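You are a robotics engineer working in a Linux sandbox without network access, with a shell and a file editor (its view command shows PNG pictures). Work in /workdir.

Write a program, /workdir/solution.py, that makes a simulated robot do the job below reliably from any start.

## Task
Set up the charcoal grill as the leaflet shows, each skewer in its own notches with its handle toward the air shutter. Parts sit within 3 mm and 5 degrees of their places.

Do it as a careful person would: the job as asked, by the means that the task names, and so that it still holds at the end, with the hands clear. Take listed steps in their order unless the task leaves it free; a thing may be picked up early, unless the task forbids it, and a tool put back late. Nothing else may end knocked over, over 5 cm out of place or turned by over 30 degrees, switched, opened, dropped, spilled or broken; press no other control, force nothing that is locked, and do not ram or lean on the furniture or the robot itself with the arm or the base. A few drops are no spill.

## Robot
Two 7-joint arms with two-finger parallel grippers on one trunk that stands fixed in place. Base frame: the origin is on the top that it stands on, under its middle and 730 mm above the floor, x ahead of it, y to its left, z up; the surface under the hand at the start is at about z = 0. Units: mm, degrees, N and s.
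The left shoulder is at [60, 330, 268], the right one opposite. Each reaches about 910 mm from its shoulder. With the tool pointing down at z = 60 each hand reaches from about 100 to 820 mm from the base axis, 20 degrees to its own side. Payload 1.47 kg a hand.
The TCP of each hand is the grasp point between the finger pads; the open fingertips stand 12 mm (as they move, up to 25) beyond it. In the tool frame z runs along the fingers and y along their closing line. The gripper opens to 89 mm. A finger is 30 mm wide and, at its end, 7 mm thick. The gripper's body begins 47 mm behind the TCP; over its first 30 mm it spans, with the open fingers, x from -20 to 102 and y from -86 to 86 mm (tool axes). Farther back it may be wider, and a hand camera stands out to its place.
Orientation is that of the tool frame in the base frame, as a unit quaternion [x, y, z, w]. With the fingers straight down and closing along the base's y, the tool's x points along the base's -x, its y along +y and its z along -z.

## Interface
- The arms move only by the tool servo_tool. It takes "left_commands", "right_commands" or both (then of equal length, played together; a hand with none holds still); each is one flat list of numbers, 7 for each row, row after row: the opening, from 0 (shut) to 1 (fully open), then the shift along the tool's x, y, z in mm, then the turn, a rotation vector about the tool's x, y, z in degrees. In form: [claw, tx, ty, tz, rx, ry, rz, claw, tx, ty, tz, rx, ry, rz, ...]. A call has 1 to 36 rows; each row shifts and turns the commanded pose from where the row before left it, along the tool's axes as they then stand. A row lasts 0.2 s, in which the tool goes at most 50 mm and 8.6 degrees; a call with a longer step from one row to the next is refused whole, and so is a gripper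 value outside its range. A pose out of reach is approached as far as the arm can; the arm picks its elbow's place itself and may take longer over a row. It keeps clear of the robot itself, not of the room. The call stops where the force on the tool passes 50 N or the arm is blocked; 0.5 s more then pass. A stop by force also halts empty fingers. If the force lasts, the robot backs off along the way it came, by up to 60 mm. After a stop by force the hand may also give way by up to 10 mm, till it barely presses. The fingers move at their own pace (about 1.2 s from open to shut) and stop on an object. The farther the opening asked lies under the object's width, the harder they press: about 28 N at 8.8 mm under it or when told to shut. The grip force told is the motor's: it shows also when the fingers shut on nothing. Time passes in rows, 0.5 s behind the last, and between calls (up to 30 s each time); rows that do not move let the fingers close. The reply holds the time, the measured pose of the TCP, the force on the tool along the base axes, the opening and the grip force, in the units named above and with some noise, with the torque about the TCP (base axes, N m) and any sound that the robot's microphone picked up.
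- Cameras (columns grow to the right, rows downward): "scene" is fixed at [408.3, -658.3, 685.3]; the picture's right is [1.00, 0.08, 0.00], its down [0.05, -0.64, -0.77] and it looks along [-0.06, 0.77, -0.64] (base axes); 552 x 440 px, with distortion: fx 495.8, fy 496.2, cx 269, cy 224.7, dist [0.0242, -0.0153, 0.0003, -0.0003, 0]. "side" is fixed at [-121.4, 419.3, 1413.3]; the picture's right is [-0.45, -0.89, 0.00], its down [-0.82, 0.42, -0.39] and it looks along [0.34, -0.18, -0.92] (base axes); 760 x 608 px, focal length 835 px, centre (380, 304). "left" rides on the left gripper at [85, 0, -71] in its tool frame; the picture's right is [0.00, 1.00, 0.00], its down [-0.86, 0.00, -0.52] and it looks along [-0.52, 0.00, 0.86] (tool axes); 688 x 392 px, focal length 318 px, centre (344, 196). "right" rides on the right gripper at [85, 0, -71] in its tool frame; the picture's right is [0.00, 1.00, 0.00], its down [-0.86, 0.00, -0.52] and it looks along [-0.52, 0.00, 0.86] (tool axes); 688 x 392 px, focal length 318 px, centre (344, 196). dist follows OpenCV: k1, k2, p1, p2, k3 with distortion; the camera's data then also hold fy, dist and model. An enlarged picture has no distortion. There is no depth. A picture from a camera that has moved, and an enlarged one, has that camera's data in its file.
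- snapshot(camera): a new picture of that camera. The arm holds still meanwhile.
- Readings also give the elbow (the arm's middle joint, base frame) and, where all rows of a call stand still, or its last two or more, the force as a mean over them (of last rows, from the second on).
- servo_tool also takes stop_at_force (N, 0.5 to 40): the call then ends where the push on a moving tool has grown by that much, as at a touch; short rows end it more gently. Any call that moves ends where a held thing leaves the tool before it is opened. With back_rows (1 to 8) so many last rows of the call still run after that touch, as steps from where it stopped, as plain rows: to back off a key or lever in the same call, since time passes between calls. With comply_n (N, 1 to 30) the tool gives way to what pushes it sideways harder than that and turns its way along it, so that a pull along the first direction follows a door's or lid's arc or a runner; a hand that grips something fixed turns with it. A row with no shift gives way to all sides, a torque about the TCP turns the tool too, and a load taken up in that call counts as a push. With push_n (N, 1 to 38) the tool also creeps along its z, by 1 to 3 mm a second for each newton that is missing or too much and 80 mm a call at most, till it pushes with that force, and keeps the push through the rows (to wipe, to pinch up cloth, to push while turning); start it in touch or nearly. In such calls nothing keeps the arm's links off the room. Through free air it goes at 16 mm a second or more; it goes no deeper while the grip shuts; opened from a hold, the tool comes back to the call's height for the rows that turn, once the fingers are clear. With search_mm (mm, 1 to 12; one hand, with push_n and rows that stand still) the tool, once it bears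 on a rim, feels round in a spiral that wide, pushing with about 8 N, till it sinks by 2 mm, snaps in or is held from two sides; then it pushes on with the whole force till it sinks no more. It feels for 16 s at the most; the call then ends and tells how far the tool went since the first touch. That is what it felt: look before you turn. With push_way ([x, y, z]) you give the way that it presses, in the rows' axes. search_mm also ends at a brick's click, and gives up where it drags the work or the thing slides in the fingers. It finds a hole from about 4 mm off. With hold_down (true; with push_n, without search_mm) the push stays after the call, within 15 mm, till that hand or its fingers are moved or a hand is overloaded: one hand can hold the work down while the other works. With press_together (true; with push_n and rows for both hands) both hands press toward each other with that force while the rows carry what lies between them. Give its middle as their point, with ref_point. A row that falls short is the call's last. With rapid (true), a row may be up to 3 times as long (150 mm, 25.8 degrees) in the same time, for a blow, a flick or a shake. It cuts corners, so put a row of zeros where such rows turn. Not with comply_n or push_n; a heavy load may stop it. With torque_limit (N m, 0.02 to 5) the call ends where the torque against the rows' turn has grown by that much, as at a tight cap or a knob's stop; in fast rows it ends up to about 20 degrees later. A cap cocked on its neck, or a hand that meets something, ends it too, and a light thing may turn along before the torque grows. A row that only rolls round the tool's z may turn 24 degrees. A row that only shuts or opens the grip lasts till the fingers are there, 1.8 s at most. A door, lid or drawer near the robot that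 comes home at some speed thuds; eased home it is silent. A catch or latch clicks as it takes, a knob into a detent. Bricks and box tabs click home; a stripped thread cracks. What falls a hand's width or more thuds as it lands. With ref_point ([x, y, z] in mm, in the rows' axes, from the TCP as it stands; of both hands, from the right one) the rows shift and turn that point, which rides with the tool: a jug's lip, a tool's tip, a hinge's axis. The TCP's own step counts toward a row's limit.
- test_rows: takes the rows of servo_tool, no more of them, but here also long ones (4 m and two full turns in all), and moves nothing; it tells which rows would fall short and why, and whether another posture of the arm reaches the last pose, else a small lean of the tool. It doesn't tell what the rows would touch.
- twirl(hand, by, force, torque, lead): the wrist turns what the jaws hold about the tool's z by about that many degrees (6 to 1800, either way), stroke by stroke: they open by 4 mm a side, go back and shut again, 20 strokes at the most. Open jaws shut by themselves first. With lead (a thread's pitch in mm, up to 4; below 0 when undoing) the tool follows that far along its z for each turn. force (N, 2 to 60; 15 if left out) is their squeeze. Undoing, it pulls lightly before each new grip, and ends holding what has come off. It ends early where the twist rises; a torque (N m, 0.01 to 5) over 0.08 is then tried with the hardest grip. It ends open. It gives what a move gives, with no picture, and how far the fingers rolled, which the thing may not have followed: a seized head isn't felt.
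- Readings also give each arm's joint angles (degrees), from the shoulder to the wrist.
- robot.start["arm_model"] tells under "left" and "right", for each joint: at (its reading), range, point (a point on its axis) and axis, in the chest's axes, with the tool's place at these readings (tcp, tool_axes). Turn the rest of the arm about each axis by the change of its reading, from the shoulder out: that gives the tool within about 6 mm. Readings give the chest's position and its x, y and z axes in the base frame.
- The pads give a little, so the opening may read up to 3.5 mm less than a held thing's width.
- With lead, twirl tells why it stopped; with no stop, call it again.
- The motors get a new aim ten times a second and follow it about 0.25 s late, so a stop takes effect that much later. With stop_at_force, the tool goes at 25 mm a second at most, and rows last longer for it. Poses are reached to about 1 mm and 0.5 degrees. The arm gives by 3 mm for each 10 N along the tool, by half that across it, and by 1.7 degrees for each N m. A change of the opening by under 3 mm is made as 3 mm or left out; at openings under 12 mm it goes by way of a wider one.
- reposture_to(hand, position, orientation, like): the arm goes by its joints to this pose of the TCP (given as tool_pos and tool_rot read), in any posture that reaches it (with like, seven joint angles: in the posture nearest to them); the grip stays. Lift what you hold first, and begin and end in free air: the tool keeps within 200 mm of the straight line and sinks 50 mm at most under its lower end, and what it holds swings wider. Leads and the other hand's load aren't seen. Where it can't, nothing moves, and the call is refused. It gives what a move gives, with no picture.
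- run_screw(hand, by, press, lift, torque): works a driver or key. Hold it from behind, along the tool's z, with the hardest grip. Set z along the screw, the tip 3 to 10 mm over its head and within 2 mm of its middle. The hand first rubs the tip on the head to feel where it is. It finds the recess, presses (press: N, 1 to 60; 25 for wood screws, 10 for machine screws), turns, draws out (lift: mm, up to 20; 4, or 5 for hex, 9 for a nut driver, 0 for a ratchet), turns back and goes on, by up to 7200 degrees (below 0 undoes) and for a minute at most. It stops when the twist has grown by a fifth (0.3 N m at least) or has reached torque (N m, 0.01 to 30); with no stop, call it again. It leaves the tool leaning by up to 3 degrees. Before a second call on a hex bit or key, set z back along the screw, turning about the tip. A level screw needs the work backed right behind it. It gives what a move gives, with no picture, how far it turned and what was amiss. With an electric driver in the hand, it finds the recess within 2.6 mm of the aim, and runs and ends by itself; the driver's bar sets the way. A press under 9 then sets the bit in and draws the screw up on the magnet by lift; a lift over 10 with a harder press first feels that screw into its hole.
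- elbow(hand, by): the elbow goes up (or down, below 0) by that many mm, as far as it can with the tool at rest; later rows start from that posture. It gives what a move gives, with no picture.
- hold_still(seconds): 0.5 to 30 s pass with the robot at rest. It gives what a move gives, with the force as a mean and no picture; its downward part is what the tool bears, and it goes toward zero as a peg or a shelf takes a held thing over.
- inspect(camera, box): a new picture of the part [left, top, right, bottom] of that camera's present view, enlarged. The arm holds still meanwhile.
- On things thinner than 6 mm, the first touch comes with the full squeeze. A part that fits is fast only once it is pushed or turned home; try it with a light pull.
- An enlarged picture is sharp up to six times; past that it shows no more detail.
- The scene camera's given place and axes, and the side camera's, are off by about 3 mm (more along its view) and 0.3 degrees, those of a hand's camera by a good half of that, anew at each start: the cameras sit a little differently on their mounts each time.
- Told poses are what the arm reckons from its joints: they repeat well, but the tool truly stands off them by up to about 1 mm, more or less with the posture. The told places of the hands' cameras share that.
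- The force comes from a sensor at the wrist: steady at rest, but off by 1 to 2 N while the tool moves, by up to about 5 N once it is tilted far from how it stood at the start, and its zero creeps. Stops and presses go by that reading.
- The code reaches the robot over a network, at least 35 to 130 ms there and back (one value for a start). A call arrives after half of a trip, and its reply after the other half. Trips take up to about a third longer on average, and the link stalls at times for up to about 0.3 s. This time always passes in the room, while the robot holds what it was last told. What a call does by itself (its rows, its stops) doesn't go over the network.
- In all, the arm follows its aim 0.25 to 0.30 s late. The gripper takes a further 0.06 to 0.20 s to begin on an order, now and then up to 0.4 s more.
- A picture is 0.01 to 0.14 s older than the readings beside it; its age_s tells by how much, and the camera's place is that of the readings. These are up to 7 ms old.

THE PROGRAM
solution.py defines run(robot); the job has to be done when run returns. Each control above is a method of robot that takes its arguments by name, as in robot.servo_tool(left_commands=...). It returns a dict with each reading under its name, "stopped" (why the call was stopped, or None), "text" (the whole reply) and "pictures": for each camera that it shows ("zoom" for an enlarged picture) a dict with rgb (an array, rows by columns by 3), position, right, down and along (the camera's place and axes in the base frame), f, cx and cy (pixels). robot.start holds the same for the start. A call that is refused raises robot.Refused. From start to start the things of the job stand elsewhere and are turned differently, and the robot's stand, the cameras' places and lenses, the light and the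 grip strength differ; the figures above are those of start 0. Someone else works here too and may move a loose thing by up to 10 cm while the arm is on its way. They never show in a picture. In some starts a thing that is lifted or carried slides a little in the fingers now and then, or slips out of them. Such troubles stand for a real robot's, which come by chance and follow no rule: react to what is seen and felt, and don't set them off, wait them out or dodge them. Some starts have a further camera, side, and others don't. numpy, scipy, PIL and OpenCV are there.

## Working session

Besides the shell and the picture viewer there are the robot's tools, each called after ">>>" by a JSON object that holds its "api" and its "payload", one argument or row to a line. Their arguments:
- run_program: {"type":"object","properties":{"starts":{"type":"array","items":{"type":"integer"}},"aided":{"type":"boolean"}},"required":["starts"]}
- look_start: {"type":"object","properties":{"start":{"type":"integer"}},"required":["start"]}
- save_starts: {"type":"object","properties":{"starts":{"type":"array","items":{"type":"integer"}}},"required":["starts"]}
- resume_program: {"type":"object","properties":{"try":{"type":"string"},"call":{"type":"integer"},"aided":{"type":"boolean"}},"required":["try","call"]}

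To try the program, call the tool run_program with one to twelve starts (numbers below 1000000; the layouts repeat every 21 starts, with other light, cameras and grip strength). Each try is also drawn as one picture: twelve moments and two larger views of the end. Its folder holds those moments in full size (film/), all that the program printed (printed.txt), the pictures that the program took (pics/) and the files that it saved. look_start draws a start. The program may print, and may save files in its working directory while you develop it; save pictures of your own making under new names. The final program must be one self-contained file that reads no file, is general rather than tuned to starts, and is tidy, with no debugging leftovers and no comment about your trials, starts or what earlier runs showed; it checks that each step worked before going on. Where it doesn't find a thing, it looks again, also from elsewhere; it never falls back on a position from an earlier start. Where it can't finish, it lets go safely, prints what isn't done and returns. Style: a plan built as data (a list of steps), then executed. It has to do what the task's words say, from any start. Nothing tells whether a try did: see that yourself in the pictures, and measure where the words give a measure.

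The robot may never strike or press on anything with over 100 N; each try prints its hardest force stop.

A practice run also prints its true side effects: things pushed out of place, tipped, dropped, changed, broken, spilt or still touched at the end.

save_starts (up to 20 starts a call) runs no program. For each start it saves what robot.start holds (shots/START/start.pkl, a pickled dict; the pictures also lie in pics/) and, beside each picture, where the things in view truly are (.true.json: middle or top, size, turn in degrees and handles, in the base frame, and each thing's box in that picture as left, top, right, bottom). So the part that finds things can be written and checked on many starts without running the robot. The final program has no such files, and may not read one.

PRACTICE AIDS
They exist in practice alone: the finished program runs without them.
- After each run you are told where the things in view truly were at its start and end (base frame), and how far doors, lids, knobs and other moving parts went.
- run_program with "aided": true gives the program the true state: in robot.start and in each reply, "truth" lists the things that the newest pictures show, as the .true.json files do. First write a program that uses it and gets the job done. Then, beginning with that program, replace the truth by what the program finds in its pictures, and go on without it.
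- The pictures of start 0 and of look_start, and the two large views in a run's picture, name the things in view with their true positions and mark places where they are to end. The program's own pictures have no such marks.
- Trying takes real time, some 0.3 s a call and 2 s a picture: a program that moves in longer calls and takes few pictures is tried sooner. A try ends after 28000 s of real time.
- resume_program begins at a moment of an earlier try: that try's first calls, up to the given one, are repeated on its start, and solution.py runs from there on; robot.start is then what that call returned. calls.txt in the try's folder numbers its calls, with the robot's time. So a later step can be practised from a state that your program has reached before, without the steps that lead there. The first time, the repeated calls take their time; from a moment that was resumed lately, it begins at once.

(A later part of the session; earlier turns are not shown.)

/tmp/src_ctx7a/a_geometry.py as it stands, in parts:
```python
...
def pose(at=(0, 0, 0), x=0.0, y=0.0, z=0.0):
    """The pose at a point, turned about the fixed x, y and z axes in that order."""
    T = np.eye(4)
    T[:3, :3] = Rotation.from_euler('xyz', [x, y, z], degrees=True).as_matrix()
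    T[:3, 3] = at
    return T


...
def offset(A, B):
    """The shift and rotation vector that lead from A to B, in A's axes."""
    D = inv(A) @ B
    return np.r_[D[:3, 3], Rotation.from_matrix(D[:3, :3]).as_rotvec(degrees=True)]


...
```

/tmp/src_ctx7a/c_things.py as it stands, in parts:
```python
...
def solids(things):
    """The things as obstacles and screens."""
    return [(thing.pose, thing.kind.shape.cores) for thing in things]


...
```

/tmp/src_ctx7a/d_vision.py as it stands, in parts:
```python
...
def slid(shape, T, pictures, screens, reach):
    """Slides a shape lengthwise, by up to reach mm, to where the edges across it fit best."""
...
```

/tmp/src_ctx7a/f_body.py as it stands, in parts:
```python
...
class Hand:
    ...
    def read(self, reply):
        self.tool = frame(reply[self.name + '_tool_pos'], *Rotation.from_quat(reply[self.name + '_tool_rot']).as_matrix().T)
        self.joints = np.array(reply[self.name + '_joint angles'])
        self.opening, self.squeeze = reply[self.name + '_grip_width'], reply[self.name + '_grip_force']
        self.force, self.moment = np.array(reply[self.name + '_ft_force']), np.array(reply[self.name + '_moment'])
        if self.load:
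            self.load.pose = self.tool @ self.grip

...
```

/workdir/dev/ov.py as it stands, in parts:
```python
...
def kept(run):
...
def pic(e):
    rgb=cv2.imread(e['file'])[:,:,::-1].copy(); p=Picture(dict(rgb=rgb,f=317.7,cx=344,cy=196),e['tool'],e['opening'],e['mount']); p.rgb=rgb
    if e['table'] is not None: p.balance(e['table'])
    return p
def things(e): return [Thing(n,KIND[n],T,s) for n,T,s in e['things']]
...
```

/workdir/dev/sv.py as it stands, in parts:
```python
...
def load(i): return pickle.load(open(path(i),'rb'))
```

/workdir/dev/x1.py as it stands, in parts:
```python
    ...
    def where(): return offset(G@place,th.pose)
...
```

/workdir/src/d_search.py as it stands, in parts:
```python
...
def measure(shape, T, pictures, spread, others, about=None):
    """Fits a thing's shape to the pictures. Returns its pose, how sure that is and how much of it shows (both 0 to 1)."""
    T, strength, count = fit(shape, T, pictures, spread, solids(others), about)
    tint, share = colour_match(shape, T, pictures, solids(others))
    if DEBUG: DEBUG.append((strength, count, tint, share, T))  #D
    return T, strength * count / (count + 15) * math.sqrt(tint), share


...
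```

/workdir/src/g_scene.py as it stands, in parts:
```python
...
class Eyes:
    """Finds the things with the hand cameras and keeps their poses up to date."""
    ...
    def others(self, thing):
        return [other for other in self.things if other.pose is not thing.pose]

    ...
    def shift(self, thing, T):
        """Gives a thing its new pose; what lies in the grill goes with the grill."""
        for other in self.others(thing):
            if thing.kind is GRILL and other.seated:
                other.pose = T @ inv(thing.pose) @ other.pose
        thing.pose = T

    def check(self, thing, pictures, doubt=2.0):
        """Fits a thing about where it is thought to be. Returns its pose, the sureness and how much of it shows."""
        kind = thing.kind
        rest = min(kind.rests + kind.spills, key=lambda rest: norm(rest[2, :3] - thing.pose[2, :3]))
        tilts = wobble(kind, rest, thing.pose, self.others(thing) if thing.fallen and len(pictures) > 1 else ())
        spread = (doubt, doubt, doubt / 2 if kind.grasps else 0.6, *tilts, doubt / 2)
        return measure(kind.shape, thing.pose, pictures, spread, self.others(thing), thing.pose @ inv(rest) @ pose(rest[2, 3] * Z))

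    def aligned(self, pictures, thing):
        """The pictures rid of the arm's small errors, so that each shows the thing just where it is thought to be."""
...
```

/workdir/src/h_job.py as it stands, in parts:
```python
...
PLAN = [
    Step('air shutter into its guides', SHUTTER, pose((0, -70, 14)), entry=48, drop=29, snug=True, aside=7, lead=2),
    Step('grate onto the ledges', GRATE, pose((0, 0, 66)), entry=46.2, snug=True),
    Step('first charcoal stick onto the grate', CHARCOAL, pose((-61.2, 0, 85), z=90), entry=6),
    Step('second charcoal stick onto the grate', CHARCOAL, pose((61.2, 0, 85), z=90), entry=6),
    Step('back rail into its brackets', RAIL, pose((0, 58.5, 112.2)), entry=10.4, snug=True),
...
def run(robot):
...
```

```bash
cd /workdir; cat > dev/t_ver.py <<'E'
from ov import *
import glob,re
from multiprocessing import Pool
np.set_printoptions(precision=2,suppress=True,linewidth=220)
P9=[[(0,4)],[(0,-77.25)],[(0,62.5),(0,-54.5)],[(61.2,4),(-61.2,4)],[(0,62.5),(0,-54.5)],[(61.2,4),(-61.2,4)],[(-65,-10)],[(0,-10)],[(65,-10)]]
TR={}
for l in open('/workdir/dev/ends.txt'):
    v=np.array(l.split(),float); g=v[1:3]; a=np.radians(v[3]); R=np.array([[np.cos(a),np.sin(a)],[-np.sin(a),np.cos(a)]])
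    TR[int(v[0])]=[min(R@((x,y)-g)-np.array(p),key=np.linalg.norm) for p,(x,y,yaw) in zip(P9,v[4:].reshape(-1,3))]
class B: pass
def one(run):
    K=kept(run); L=open(f'/workdir/runs/{run}/log.txt').read().splitlines(); st=int(run.split('start')[1]); out=[]
    for name,idx,ti,step in (('chicken',7,6,PLAN[6]),('pepper',6,7,PLAN[7]),('meatball',8,8,PLAN[8])):
        calls=[int(l[1:].split()[0]) for l in L if 'PLACED '+name in l]
        call=calls[-1]; E=[e for e in K if e['call']<=call][-2:]
        th=things(E[-1]); b=B(); b.things=th; eyes=Eyes(b); pics=[pic(e) for e in E]
        T,s,_=eyes.check(th[0],pics); eyes.shift(th[0],T); pics=eyes.aligned(pics,th[0])
        t=th[idx]; others=eyes.others(t); sh=t.kind.shape; place=th[0].pose@step.place
        T0,s0,_=measure(sh,t.pose,pics,(2,2,2,1,1,1),others)
        T1,s1,_=measure(sh,slid(sh,T0,pics,solids(others),12),pics,(2,2,2,1,1,1),others)
        res=[measure(sh,t.pose@pose((0,d,0)),pics,(2,2,2,1,1,1),others)[:2] for d in (0,-4,4,-8,8)]
        T2,s2=max(res,key=lambda r:r[1])
        singles=[offset(place,measure(sh,T2,[p],(1,2,.3,.3,.3,1),others)[0])[1] for p in pics]
        out.append((st,idx,E[-1]['hand']=='left',TR[st][ti][1],offset(place,T0)[1],s0,offset(place,T1)[1],s1,offset(place,T2)[1],s2,*singles,offset(place,T2)[2],TR[st][ti][0],offset(place,T2)[0]))
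    return out
runs=sorted(r.split('/')[-1] for r in glob.glob('/workdir/runs/05[56]_start1??'))
with Pool(2) as pool: A=np.array([r for o in pool.map(one,runs) for r in o])
np.save('/tmp/ver.npy',A)
for idx in (7,6,8):
    a=A[A[:,1]==idx]; print(a)
    a=a[a[:,0]!=139]
    for c in (4,6,8): print(c,'diff mean',(a[:,c]-a[:,3]).mean().round(2),'sd',(a[:,c]-a[:,3]).std().round(2))
    print('truth',a[:,3].mean().round(2),a[:,3].std().round(2))
E
time dev/py dev/t_ver.py
```

```text
[[118.     7.     1.    -0.22  -0.91   0.26  -0.99   0.26  -0.69   0.26  -0.99  -0.64  -0.55  -0.43   0.26]
 [119.     7.     1.     1.    -0.46   0.31  -0.5    0.32  -0.25   0.32  -0.59  -0.15  -0.78   1.     0.09]
 [120.     7.     1.     1.09   1.82   0.32   1.92   0.32   1.82   0.32   1.88   2.07   0.95   0.61   0.28]
 [121.     7.     0.     1.35   0.18   0.32   0.17   0.32   0.46   0.32   0.13   0.58  -0.37   0.51  -0.08]
 [122.     7.     1.     1.31   0.13   0.34   0.21   0.34   0.13   0.34   0.08   0.29   0.38   0.39   0.28]
 [123.     7.     1.     0.74   0.99   0.29   1.08   0.29   0.99   0.29   1.19   1.37  -0.49   0.28   0.33]
 [124.     7.     1.     2.17   1.08   0.3    1.14   0.3    1.38   0.3    1.01   2.25  -0.65  -1.57  -0.9 ]
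 [125.     7.     1.     0.87   2.23   0.28   2.46   0.28   2.23   0.28   2.29   2.51  -0.1    0.15  -0.05]
 [126.     7.     1.     2.08   0.6    0.29   0.92   0.31   1.22   0.31   1.05   0.96   0.13   0.48   0.05]
 [127.     7.     1.     0.09  -0.34   0.37  -0.37   0.37  -0.34   0.37  -0.33  -0.4   -1.64   0.73   0.6 ]
 [128.     7.     1.     1.09   0.69   0.3    0.73   0.3    0.96   0.3    0.96   0.77  -0.56   1.36   0.13]
 [129.     7.     1.    -1.59  -1.67   0.25  -2.3    0.26  -1.67   0.25  -1.54  -1.95  -1.52  -0.35   0.58]
 [130.     7.     1.     1.79   0.13   0.33   0.16   0.32   0.13   0.33  -0.15   0.46   0.02  -0.23   0.56]
 [131.     7.     1.     0.87   0.92   0.33   1.3    0.33   1.23   0.33   1.13   1.33   0.07   0.15   0.49]
 [132.     7.     1.     1.7    1.01   0.31   1.01   0.31   1.01   0.31   0.77   1.35  -0.24  -0.75  -0.23]
 [134.     7.     1.     0.14  -0.52   0.36  -0.58   0.36  -0.3    0.36  -0.86  -0.04  -0.5   -0.18   0.09]
 [136.     7.     1.     1.52   1.45   0.33   1.65   0.34   1.95   0.35   1.27   2.31  -0.53  -0.38  -0.34]
 [137.     7.     1.    -1.76  -0.83   0.23  -1.04   0.23  -1.3    0.24  -0.88  -1.29   0.13   0.55   0.74]
 [138.     7.     1.     0.74   0.57   0.27   0.67   0.27   1.03   0.27   0.15   1.02  -0.42   0.28   0.41]
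 [139.     7.     1.     0.78  -1.23   0.31  -1.27   0.31  -0.95   0.31  -1.23  -1.05   0.1   -0.32  -0.05]]
4 diff mean -0.42 sd 0.82
6 diff mean -0.38 sd 0.85
8 diff mean -0.26 sd 0.75
truth 0.79 1.05
[[118.     6.     1.     0.94  -0.     0.34  -0.04   0.34   0.38   0.35   0.28  -0.27  -0.01   0.05   0.53]
 [119.     6.     1.     1.    -0.46   0.4   -0.49   0.4   -0.31   0.4   -0.46  -0.37   0.45   1.     0.34]
 [120.     6.     1.     1.07   1.63   0.33   1.76   0.34   1.63   0.33   1.94   1.69   0.69   1.1    0.33]
 [121.     6.     0.     1.12   0.19   0.39   0.21   0.39   0.4    0.4    0.45  -0.02   0.58   1.78   1.04]
 [122.     6.     1.     0.78  -0.01   0.32  -0.03   0.32   0.24   0.32   0.     0.27  -0.45  -0.08  -0.16]
 [123.     6.     1.     1.01   1.05   0.33   1.11   0.33   1.31   0.34   1.69   1.05  -0.31   0.31   0.4 ]
 [124.     6.     1.    -0.05   0.49   0.34   0.57   0.33   0.71   0.34   0.56   0.57   0.43  -0.12  -0.57]
 [125.     6.     1.    -1.     0.58   0.36   0.59   0.35   0.37   0.36   0.57   0.48  -0.75   0.19   0.32]
 [126.     6.     1.     0.95   0.01   0.35   0.06   0.35   0.13   0.36  -0.09  -0.13  -0.25   0.1    0.58]
 [127.     6.     1.    -0.05  -0.4    0.38  -0.42   0.38  -0.4    0.38  -0.89  -0.4    0.15   0.23   0.37]
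 [128.     6.     1.     0.78  -0.56   0.33  -0.58   0.33  -0.34   0.33  -0.7   -0.14   0.44  -0.08  -0.14]
 [129.     6.     1.     2.02   0.74   0.31   0.81   0.33   0.9    0.33   0.58   1.23   0.33   0.56   0.66]
 [130.     6.     1.     1.46   0.9    0.39   1.03   0.38   0.9    0.39   0.88   1.25   0.8    0.23   0.17]
 [131.     6.     1.     1.    -0.51   0.35  -0.54   0.35  -0.3    0.35  -0.66  -0.16  -0.34   0.16   0.05]
 [132.     6.     1.     1.01   0.87   0.4    0.9    0.41   1.02   0.41   0.98   0.9    0.62   0.31  -0.25]
 [134.     6.     1.     1.02   0.28   0.31   0.3    0.32   0.51   0.33   0.47   0.3    0.07  -1.16  -0.45]
 [136.     6.     1.     2.72   1.45   0.37   1.54   0.38   1.87   0.38   1.46   2.    -0.06   0.13   0.28]
 [137.     6.     1.    -0.03   1.01   0.28   1.06   0.28   0.72   0.29   0.9    0.97   0.38   0.65  -0.97]
 [138.     6.     1.     0.97   0.77   0.39   0.8    0.39   1.02   0.39   0.82   0.91  -0.22  -0.69  -0.1 ]
 [139.     6.     1.     1.05  -0.43   0.31  -0.43   0.32  -0.23   0.32  -0.17  -0.47   0.5   -0.94  -0.07]]
4 diff mean -0.46 sd 0.86
6 diff mean -0.43 sd 0.87
8 diff mean -0.31 sd 0.75
truth 0.88 0.77
[[118.     8.     1.    -0.77  -1.56   0.35  -1.65   0.35  -1.28   0.36  -1.43  -1.48  -0.48  -0.77  -0.12]
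 [119.     8.     1.     1.    -1.02   0.34  -1.07   0.33  -0.61   0.35  -1.23  -0.49  -1.62   0.    -0.2 ]
 [120.     8.     1.    -0.07  -0.32   0.35  -0.36   0.35  -0.32   0.35  -0.43  -0.25  -1.33   0.72   0.61]
 [121.     8.     0.     1.72  -0.42   0.33  -0.42   0.32  -0.1    0.34  -0.47  -0.13  -0.95   0.97   0.86]
 [122.     8.     1.     0.25  -0.16   0.39  -0.15   0.39   0.15   0.4   -0.01  -0.03  -0.83  -0.54  -0.  ]
 [123.     8.     0.     0.28   0.23   0.43   0.26   0.43   0.02   0.44   0.03   0.28  -0.39   0.38   0.85]
 [124.     8.     1.     0.64   1.03   0.27   1.     0.27   1.03   0.27   0.76   1.63  -0.92   0.06  -0.21]
 [125.     8.     1.     0.14   0.5    0.33   0.57   0.32   0.07   0.33   0.42   0.33  -0.79   0.18   0.51]
 [126.     8.     1.     1.92   0.09   0.35   0.13   0.36   0.38   0.37   0.22   0.21  -0.95   0.47   0.02]
 [127.     8.     1.    -0.19  -1.5    0.37  -1.65   0.35   0.32   0.37  -0.47   0.06  -0.92  -0.28  -0.76]
 [128.     8.     1.     0.03  -1.75   0.33  -1.86   0.33  -1.52   0.34  -1.99  -1.38  -0.43   0.43   0.5 ]
 [129.     8.     1.    -0.5   -2.17   0.27  -2.5    0.26  -2.17   0.27  -2.39  -2.23  -0.31  -0.11   0.4 ]
 [130.     8.     1.     0.18   0.32   0.41   0.35   0.4    0.63   0.41   0.5    0.14  -0.94   0.37   0.93]
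 [131.     8.     1.     0.12  -0.68   0.39  -0.72   0.39  -0.44   0.4   -0.6   -0.6   -0.66  -0.82  -0.29]
 [132.     8.     1.    -0.76  -0.98   0.35  -1.03   0.35  -0.74   0.36  -0.98  -0.92  -0.52  -0.59  -0.39]
 [134.     8.     1.    -0.12  -0.85   0.35  -0.89   0.35  -0.54   0.36  -0.8   -0.76  -0.48  -1.17  -0.86]
 [136.     8.     1.     0.18  -0.62   0.36  -0.64   0.36  -0.36   0.37  -0.59  -0.52  -0.05  -1.35  -0.23]
 [137.     8.     1.    -0.26   1.48   0.36   1.56   0.36   1.27   0.37   1.26   1.67  -0.93  -0.32  -0.45]
 [138.     8.     0.     0.24   0.47   0.39   0.19   0.4    0.02   0.4   -0.53   0.73  -1.32  -0.62   0.39]
 [139.     8.     1.    -5.85  -2.02   0.17  -7.61   0.31  -7.36   0.31  -7.37  -7.67  -0.91  -0.3   -0.1 ]]
4 diff mean -0.63 sd 0.98
6 diff mean -0.68 sd 1.02
8 diff mean -0.43 sd 0.86
truth 0.21 0.69
real	0m26.397s
user	0m47.671s
sys	0m0.175s
```

```bash
cd /workdir; ls shots/0 shots/0/pics start0 start0/pics; python3 -c "
import json,glob
f=sorted(glob.glob('shots/0/**/*.true.json',recursive=True)); print(f)
d=json.load(open([x for x in f if 'side' in x][0])); print(json.dumps(d)[:3500])"; ls runs/056_start139 runs/056_start139/film | head -40
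```

```text
shots/0:
pics
start.pkl

shots/0/pics:
000_left.json
000_left.png
000_left.true.json
000_right.json
000_right.png
000_right.true.json
000_scene.json
000_scene.png
000_scene.true.json
000_side.json
000_side.png
000_side.true.json

start0:
pics

start0/pics:
000_left.json
000_left.png
000_right.json
000_right.png
000_scene.json
000_scene.png
000_side.json
000_side.png
['shots/0/pics/000_left.true.json', 'shots/0/pics/000_right.true.json', 'shots/0/pics/000_scene.true.json', 'shots/0/pics/000_side.true.json']
{"time_s": 0.0, "things": [{"name": "clay table grill", "centre": [278.0, 135.0, 62.0], "size": [300.0, 172.0, 123.0], "yaw": -97.0, "tilt": 0, "foot_top_z": [0.0, 123.0], "box": [354, 271, 517, 427]}, {"name": "iron fire grate", "centre": [267.0, 525.0, 16.0], "size": [230.0, 95.0, 32.0], "yaw": 117.0, "tilt": 0, "foot_top_z": [0.0, 32.0], "box": [153, 421, 281, 532]}, {"name": "air shutter", "centre": [613.0, -119.0, 4.0], "size": [64.0, 26.0, 92.0], "yaw": -63.0, "tilt": 73, "foot_top_z": [-21.0, 30.0], "box": [436, 133, 481, 171]}, {"name": "notched rail", "centre": [402.0, 452.0, 20.0], "size": [250.0, 6.0, 24.0], "yaw": -89.0, "tilt": 0, "foot_top_z": [8.0, 32.0], "box": [158, 334, 291, 405]}, {"name": "charcoal stick", "centre": [559.0, 72.0, 13.0], "size": [84.0, 26.0, 26.0], "yaw": -92.0, "tilt": 0, "foot_top_z": [0.0, 26.0]}, {"name": "notched rail", "centre": [450.0, 453.0, 20.0], "size": [250.0, 6.0, 24.0], "yaw": -89.0, "tilt": 0, "foot_top_z": [8.0, 32.0], "box": [147, 312, 280, 381]}, {"name": "charcoal stick", "centre": [467.0, -201.0, 13.0], "size": [84.0, 26.0, 26.0], "yaw": -40.0, "tilt": 0, "foot_top_z": [0.0, 26.0], "box": [518, 173, 539, 217]}, {"name": "chicken skewer", "centre": [147.0, -68.0, 16.0], "size": [25.0, 172.0, 25.0], "yaw":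 -98.0, "tilt": 7, "foot_top_z": [-7.0, 39.0], "box": [538, 321, 573, 402]}, {"name": "pepper skewer", "centre": [224.0, -196.0, 21.0], "size": [25.0, 172.0, 25.0], "yaw": 22.0, "tilt": 0, "foot_top_z": [9.0, 34.0], "box": [567, 265, 623, 332]}, {"name": "meatball skewer", "centre": [458.0, 62.0, 13.0], "size": [25.0, 172.0, 25.0], "yaw": -35.0, "tilt": 0, "foot_top_z": [0.0, 25.0], "box": [363, 244, 455, 263]}, {"name": "shutter stand", "centre": [445.0, -85.0, 20.0], "size": [80.0, 70.0, 40.0], "yaw": -90.0, "tilt": 0, "foot_top_z": [0.0, 40.0], "box": [453, 199, 511, 254]}, {"name": "skewer plate", "centre": [249.0, -155.0, 5.0], "size": [210.0, 140.0, 9.0], "yaw": -99.0, "tilt": 0, "foot_top_z": [0.0, 9.0], "box": [500, 251, 636, 351]}]}
runs/056_start139:
calls.txt
film
film.png
kept.pkl
landed.pkl
log.txt
pics
printed.txt
replies.txt
solution.py

runs/056_start139/film:
00_0s.png
01_37s.png
02_79s.png
03_176s.png
04_254s.png
05_357s.png
06_492s.png
07_678s.png
08_887s.png
09_1094s.png
10_1282s.png
11_1481s.png
```

View /workdir/runs/056_start139/film.png

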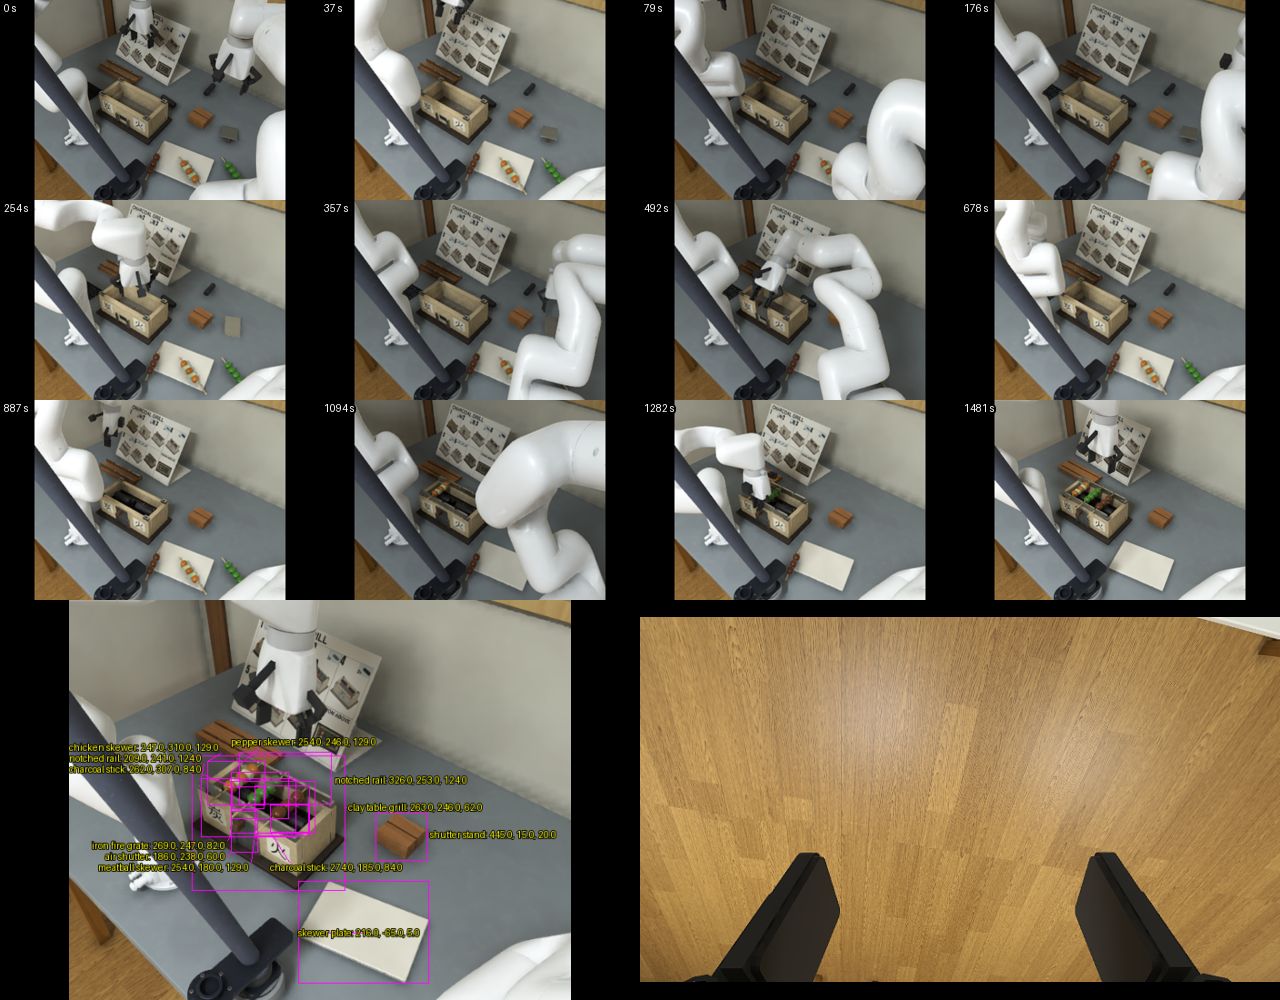

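View /workdir/start0/pics/000_scene.png

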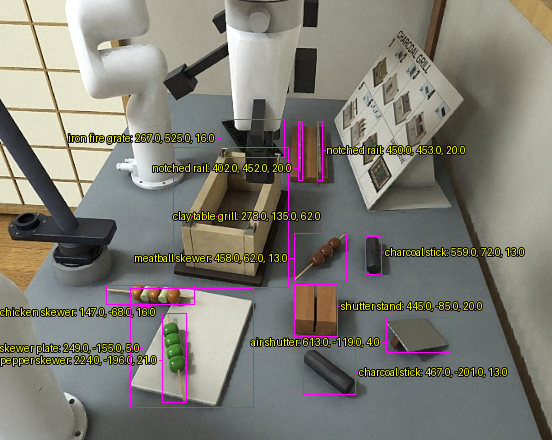

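```bash
cd /workdir; cat > dev/t_ver2.py <<'E'
from ov import *
import glob,re
from multiprocessing import Pool
np.set_printoptions(precision=2,suppress=True,linewidth=220)
class B: pass
def one(run):
    K=kept(run); L=open(f'/workdir/runs/{run}/log.txt').read().splitlines(); st=int(run.split('start')[1]); out=[]
    rnd=np.random.default_rng(st)
    for l in L:
        if 'PLACED' not in l or not ('skewer' in l or 'charcoal' in l or 'front rail' in l): continue
        call=int(l[1:].split()[0]); E=[e for e in K if e['call']<=call][-2:]
        th=things(E[-1]); b=B(); b.things=th; eyes=Eyes(b); pics=[pic(e) for e in E]
        T,s,_=eyes.check(th[0],pics); eyes.shift(th[0],T); pics=eyes.aligned(pics,th[0])
        for idx,t in enumerate(th):
            if not (t.seated and t.kind.round): continue
            others=eyes.others(t); sh=t.kind.shape; fresh=(t.name.split()[0] in l)
            for d in (0,rnd.choice([-4,4,-6,6,-9,9,-14,14])):
                P=t.pose@pose((0,d,0))
                T0,s0,_=measure(sh,P,pics,(2,2,2,1,1,1),others)
                T1,s1,_=measure(sh,slid(sh,T0,pics,solids(others),15),pics,(2,2,2,1,1,1),others)
                out.append((st,call,idx,fresh,d,*offset(P,T0)[:3],s0,*offset(P,T1)[:3],s1))
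    return out
runs=sorted(r.split('/')[-1] for r in glob.glob('/workdir/runs/05[56]_start1??'))
with Pool(2) as pool: A=np.array([r for o in pool.map(one,runs) for r in o])
np.save('/tmp/ver2.npy',A)
E
time dev/py dev/t_ver2.py; python3 - <<'E'
import numpy as np
np.set_printoptions(precision=2,suppress=True,linewidth=220)
A=np.load('/tmp/ver2.npy')
for name,m in (('skewer',A[:,2]<9),('coal',A[:,2]>9)):
  for fresh in (1,0):
    a=A[m&(A[:,3]==fresh)&(A[:,4]==0)]
    e0=np.hypot(a[:,5],a[:,6]); e1=np.hypot(a[:,9],a[:,10])
    print(name,'fresh',fresh,len(a),'e0>2',(e0>2).sum(),'e1>2',(e1>2).sum(),'mean',a[:,5:8].mean(0),'sd',a[:,5:8].std(0))
    print(a[(np.abs(a[:,10]-a[:,6])>1)|(e0>2.2)])
    a=A[m&(A[:,3]==fresh)&(A[:,4]!=0)]
    e0=np.hypot(a[:,5],a[:,6]); e1=np.hypot(a[:,9],a[:,10]); best=np.where(a[:,12]>1.15*a[:,8],e1,e0); s=np.maximum(a[:,8],a[:,12])
    print('  shifted',len(a),'old accepts',((e0<2.4)&(a[:,8]>.07)).sum(),'new accepts',((best<2)&(s>.07)).sum(),'new sure rejects',((best>2)&(s>.14)).sum())
    print(a[(best<2)&(s>.07)][:12])
E
```

```text
skewer fresh 1 65 e0>2 7 e1>2 8 mean [ 0.08 -0.02 -0.38] sd [0.46 1.16 0.6 ]
[[ 123.    505.      6.      1.      0.     -0.13    2.29   -1.91    0.29   -0.1     2.66   -2.22    0.28]
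 [ 125.    498.      7.      1.      0.     -0.05    2.23   -0.1     0.28    0.02    2.46   -0.11    0.28]
 [ 129.    565.      8.      1.      0.      0.4    -2.17   -0.31    0.27    0.38   -2.5    -0.43    0.26]
 [ 136.   1168.      6.      1.      0.     -0.35   -3.02   -0.71    0.4    -0.37   -3.14   -0.76    0.4 ]
 [ 136.   1191.      6.      1.      0.     -0.24   -3.22   -0.22    0.3    -0.22   -3.4    -0.35    0.3 ]
 [ 139.    875.      8.      1.      0.     -0.16   -2.02   -0.62    0.17   -0.14   -7.61   -1.09    0.31]]
  shifted 65 old accepts 26 new accepts 2 new sure rejects 58
[[ 134.    638.      8.      1.    -14.     -0.59   -1.37    0.1     0.09   -0.74   -6.14   -0.48    0.07]
 [ 136.   1168.      6.      1.     -4.     -0.36    0.79   -0.77    0.4    -0.37    0.85   -0.78    0.4 ]]
skewer fresh 0 65 e0>2 5 e1>2 7 mean [ 0.15  0.43 -0.12] sd [0.48 0.97 0.68]
[[ 123.    505.      7.      0.      0.     -1.79    1.49   -2.7     0.31   -1.83    1.58   -3.34    0.3 ]
 [ 124.    746.      7.      0.      0.     -0.79    2.3     0.48    0.33   -0.79    2.4     0.65    0.33]
 [ 136.   1177.      7.      0.      0.      0.2     2.2    -0.      0.29    0.21    2.36   -0.05    0.29]]
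  shifted 65 old accepts 21 new accepts 2 new sure rejects 58
[[123.   512.     7.     0.    14.     0.03   1.04  -0.49   0.08   0.04   3.13  -0.59   0.08]
 [124.   895.     7.     0.     6.    -0.35  -1.72  -0.12   0.14  -0.46  -3.7   -0.59   0.14]]
coal fresh 1 61 e0>2 0 e1>2 0 mean [-0.09 -0.03  0.23] sd [0.48 0.64 0.44]
[]
  shifted 61 old accepts 45 new accepts 2 new sure rejects 59
[[119.   319.    11.     1.    14.    -0.42  -0.16  -0.93   0.14  -0.45  -0.12  -1.34   0.14]
 [128.   294.    11.     1.     9.    -0.59   1.18   0.16   0.1   -0.6    1.59   0.13   0.1 ]]
coal fresh 0 170 e0>2 0 e1>2 9 mean [-0.05  0.06  0.03] sd [0.52 0.57 0.55]
[[ 118.    636.     12.      0.      0.      0.6    -0.08    0.45    0.07    0.72  -11.12    0.73    0.05]
 [ 122.    872.     12.      0.      0.     -0.09    0.09    0.41    0.1    -0.16   11.4     0.57    0.05]
 [ 126.    660.     12.      0.      0.     -0.22    0.01   -0.02    0.11   -0.27   -6.51   -0.02    0.1 ]
 [ 127.    690.     11.      0.      0.      0.63    0.14   -0.22    0.15    0.72    4.68   -0.29    0.15]
 [ 128.    642.     11.      0.      0.     -0.29   -0.04   -0.05    0.09   -0.27    8.08    0.01    0.06]
 [ 131.    654.     11.      0.      0.     -0.34   -0.09   -0.15    0.13   -0.39   -2.96   -0.18    0.16]
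 [ 136.   1336.     11.      0.      0.     -0.18    0.01   -0.27    0.07   -0.21   -6.09   -0.28    0.09]]
  shifted 170 old accepts 80 new accepts 7 new sure rejects 120
[[ 125.    714.     12.      0.     -6.     -0.27    0.58    0.07    0.08   -0.37    6.02    0.41    0.08]
 [ 126.    569.     12.      0.     -4.      0.06    0.03    0.19    0.13    0.05   -5.48    0.25    0.1 ]
 [ 126.    660.     12.      0.     -9.     -0.23   -0.19    0.06    0.11   -0.22   -4.73    0.04    0.11]
 [ 127.    690.     11.      0.      6.      0.66   -0.07   -0.23    0.13    0.73    4.43   -0.33    0.13]
 [ 128.    642.     11.      0.    -14.     -0.3    -0.06   -0.04    0.07   -0.37   -3.05   -0.04    0.07]
 [ 131.    654.     11.      0.     -9.     -0.35   -0.02   -0.08    0.17   -0.4    -4.49   -0.17    0.15]
 [ 136.   1336.     11.      0.      6.     -0.05    0.05   -0.42    0.08    0.43   11.05   -0.99    0.09]]
real	0m57.240s
user	1m43.843s
sys	0m0.337s
```

```bash
cd /workdir; python3 - <<'E'
import numpy as np
A=np.load('/tmp/ver2.npy')
for name,m in (('skewer',A[:,2]<9),('coal',A[:,2]>9)):
  for fresh in (1,0):
   for k in (1.0,1.1,1.2,1.3,1.5):
    r=[]
    for sh in (0,1):
      a=A[m&(A[:,3]==fresh)&((A[:,4]!=0)==sh)]
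      e0=np.hypot(a[:,5],a[:,6]); e1=np.hypot(a[:,9],a[:,10]); w=a[:,12]>k*a[:,8]; e=np.where(w,e1,e0); s=np.where(w,a[:,12],a[:,8]); lim=2 if fresh else 2.7
      r+=[len(a),int(((e<lim)&(s>.035)).sum()),int(((e>lim)&(s>.14)).sum())]
    print(name,fresh,k,'good n/accept/sure-reject',r[:3],'shifted',r[3:])
E
grep -n "falls short" -r src; grep -n "TROUBLE\|choose\|seen air\|stage\|push\|drag" runs/056_start136/log.txt | head -40 | cut -c1-200
```

```text
skewer 1 1.0 good n/accept/sure-reject [65, 57, 8] shifted [65, 2, 58]
skewer 1 1.1 good n/accept/sure-reject [65, 58, 7] shifted [65, 2, 58]
skewer 1 1.2 good n/accept/sure-reject [65, 58, 7] shifted [65, 2, 58]
skewer 1 1.3 good n/accept/sure-reject [65, 58, 7] shifted [65, 2, 58]
skewer 1 1.5 good n/accept/sure-reject [65, 58, 7] shifted [65, 4, 58]
skewer 0 1.0 good n/accept/sure-reject [65, 65, 0] shifted [65, 2, 58]
skewer 0 1.1 good n/accept/sure-reject [65, 65, 0] shifted [65, 4, 57]
skewer 0 1.2 good n/accept/sure-reject [65, 65, 0] shifted [65, 4, 57]
skewer 0 1.3 good n/accept/sure-reject [65, 65, 0] shifted [65, 5, 57]
skewer 0 1.5 good n/accept/sure-reject [65, 65, 0] shifted [65, 5, 57]
coal 1 1.0 good n/accept/sure-reject [61, 61, 0] shifted [61, 2, 59]
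coal 1 1.1 good n/accept/sure-reject [61, 61, 0] shifted [61, 2, 59]
coal 1 1.2 good n/accept/sure-reject [61, 61, 0] shifted [61, 4, 57]
coal 1 1.3 good n/accept/sure-reject [61, 61, 0] shifted [61, 4, 56]
coal 1 1.5 good n/accept/sure-reject [61, 61, 0] shifted [61, 5, 55]
coal 0 1.0 good n/accept/sure-reject [170, 168, 1] shifted [170, 9, 119]
coal 0 1.1 good n/accept/sure-reject [170, 168, 1] shifted [170, 17, 115]
coal 0 1.2 good n/accept/sure-reject [170, 169, 0] shifted [170, 20, 114]
coal 0 1.3 good n/accept/sure-reject [170, 170, 0] shifted [170, 24, 112]
coal 0 1.5 good n/accept/sure-reject [170, 170, 0] shifted [170, 35, 105]
src/f_body.py:204:            raise Trouble(f'the {hand.name} arm falls short')
15:[56 92s] seen air shutter [555.6 -74.6   2.6] 153.4 up [-0.01  0.96  0.3 ] 0.28
17:[83 176s] seen air shutter [556.1 -75.    1.5] 153.9 up [0.01 0.96 0.29] 0.4
18:[83 176s] choose air shutter right 2 0 cost 10.6 pick [0.4 2.1] put [7.3 7.3]
27:[107 219s] TROUBLE the right arm falls short
30:[136 281s] seen air shutter [378.3 271.7   2. ] 60.0 up [0.   0.96 0.29] 0.24
31:[136 281s] choose air shutter right 1 0 cost 10.0 pick [0.1 1.7] put [8.3 8.3]
40:[164 334s] TROUBLE the right arm falls short
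43:[194 396s] seen air shutter [381.6 188.5   1.5] 60.8 up [-0.    0.95  0.3 ] 0.32
44:[194 396s] choose air shutter right 0 0 cost 11.8 pick [0.1 2.2] put [9.6 9.6]
53:[223 451s] TROUBLE the right arm falls short
56:[245 496s] seen air shutter [329.  127.    0.2] 89.4 up [0.   0.96 0.29] 0.34
57:[251 512s] seen air shutter [328.9 128.2   1.3] 89.7 up [-0.    0.96  0.29] 0.32
58:[251 512s] choose air shutter right 1 0 cost 15.6 pick [1.1 4.1] put [10. 10.]
67:[280 568s] TROUBLE the right arm falls short
70:[309 627s] seen air shutter [336.  130.    1.5] 88.9 up [0.   0.95 0.3 ] 0.34
71:[309 627s] choose air shutter right 0 0 cost 17.8 pick [1.1 5.1] put [10. 10.]
80:[340 683s] TROUBLE the right arm falls short
83:[369 741s] seen air shutter [382.4 229.3   1.2] 59.9 up [-0.02  0.95  0.3 ] 0.33
84:[369 741s] choose air shutter right 1 0 cost 21.7 pick [2.3 7.4] put [10. 10.]
93:[401 800s] TROUBLE the right arm falls short
96:[430 860s] seen air shutter [398.2 245.2   1.5] 29.5 up [-0.    0.95  0.3 ] 0.27
97:[430 860s] choose air shutter left 28 0 cost 24.2 pick [3.  9.1] put [10. 10.]
107:[476 955s] TROUBLE the air shutter has slid in the fingers
110:[498 1001s] seen air shutter [391.6 158.7   2. ] 150.6 up [0.   0.95 0.3 ] 0.34
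111:[498 1001s] choose air shutter left 28 0 cost 27.4 pick [ 3.2 16. ] put [10. 10.]
121:[525 1053s] TROUBLE the air shutter slipped out of the fingers
123:[543 1083s] seen air shutter [334.5 668.   27. ] -146.8 up [-0.11  0.99 -0.01] 0.14
124:[555 1113s] seen air shutter [277.1 728.3   2. ] 40.7 up [-0.01  0.98  0.21] 0.44
125:[555 1113s] choose air shutter left 28 0 cost 34.0 pick [12.2  inf] put [10. 10.]
126:[555 1113s] stage left 25 [562.    49.89   1.4 ] 48.0
134:[598 1196s] seen air shutter [517.2 129.5   2.6] -150.6 up [ 0.   -1.   -0.01] 0.29
135:[598 1196s] choose air shutter left 3 0 cost 12.0 pick [2. 6.] put [10. 10.]
143:[629 1251s] TROUBLE the air shutter has slid in the fingers
146:[655 1303s] seen air shutter [369.5 127.6   1.6] -89.8 up [-0.01 -1.    0.  ] 0.3
147:[655 1303s] choose air shutter left 4 0 cost 13.4 pick [3.4 6. ] put [10. 10.]
168:[733 1444s] choose grate left 7 0 cost 0.4 pick [0.2 inf] put [0.2 0.2]
183:[788 1540s] choose charcoal stick left 5 0 cost 1.1 pick [0. 0.] put [0.9 4.7]
199:[850 1642s] choose charcoal stick right 5 0 cost 0.4 pick [0. 0.] put [0.7 0.4]
204:[863 1664s] TROUBLE the fingers missed the charcoal stick
206:[871 1677s] choose charcoal stick left 7 0 cost 1.2 pick [0.4 1. ] put [0.7 1.4]
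```

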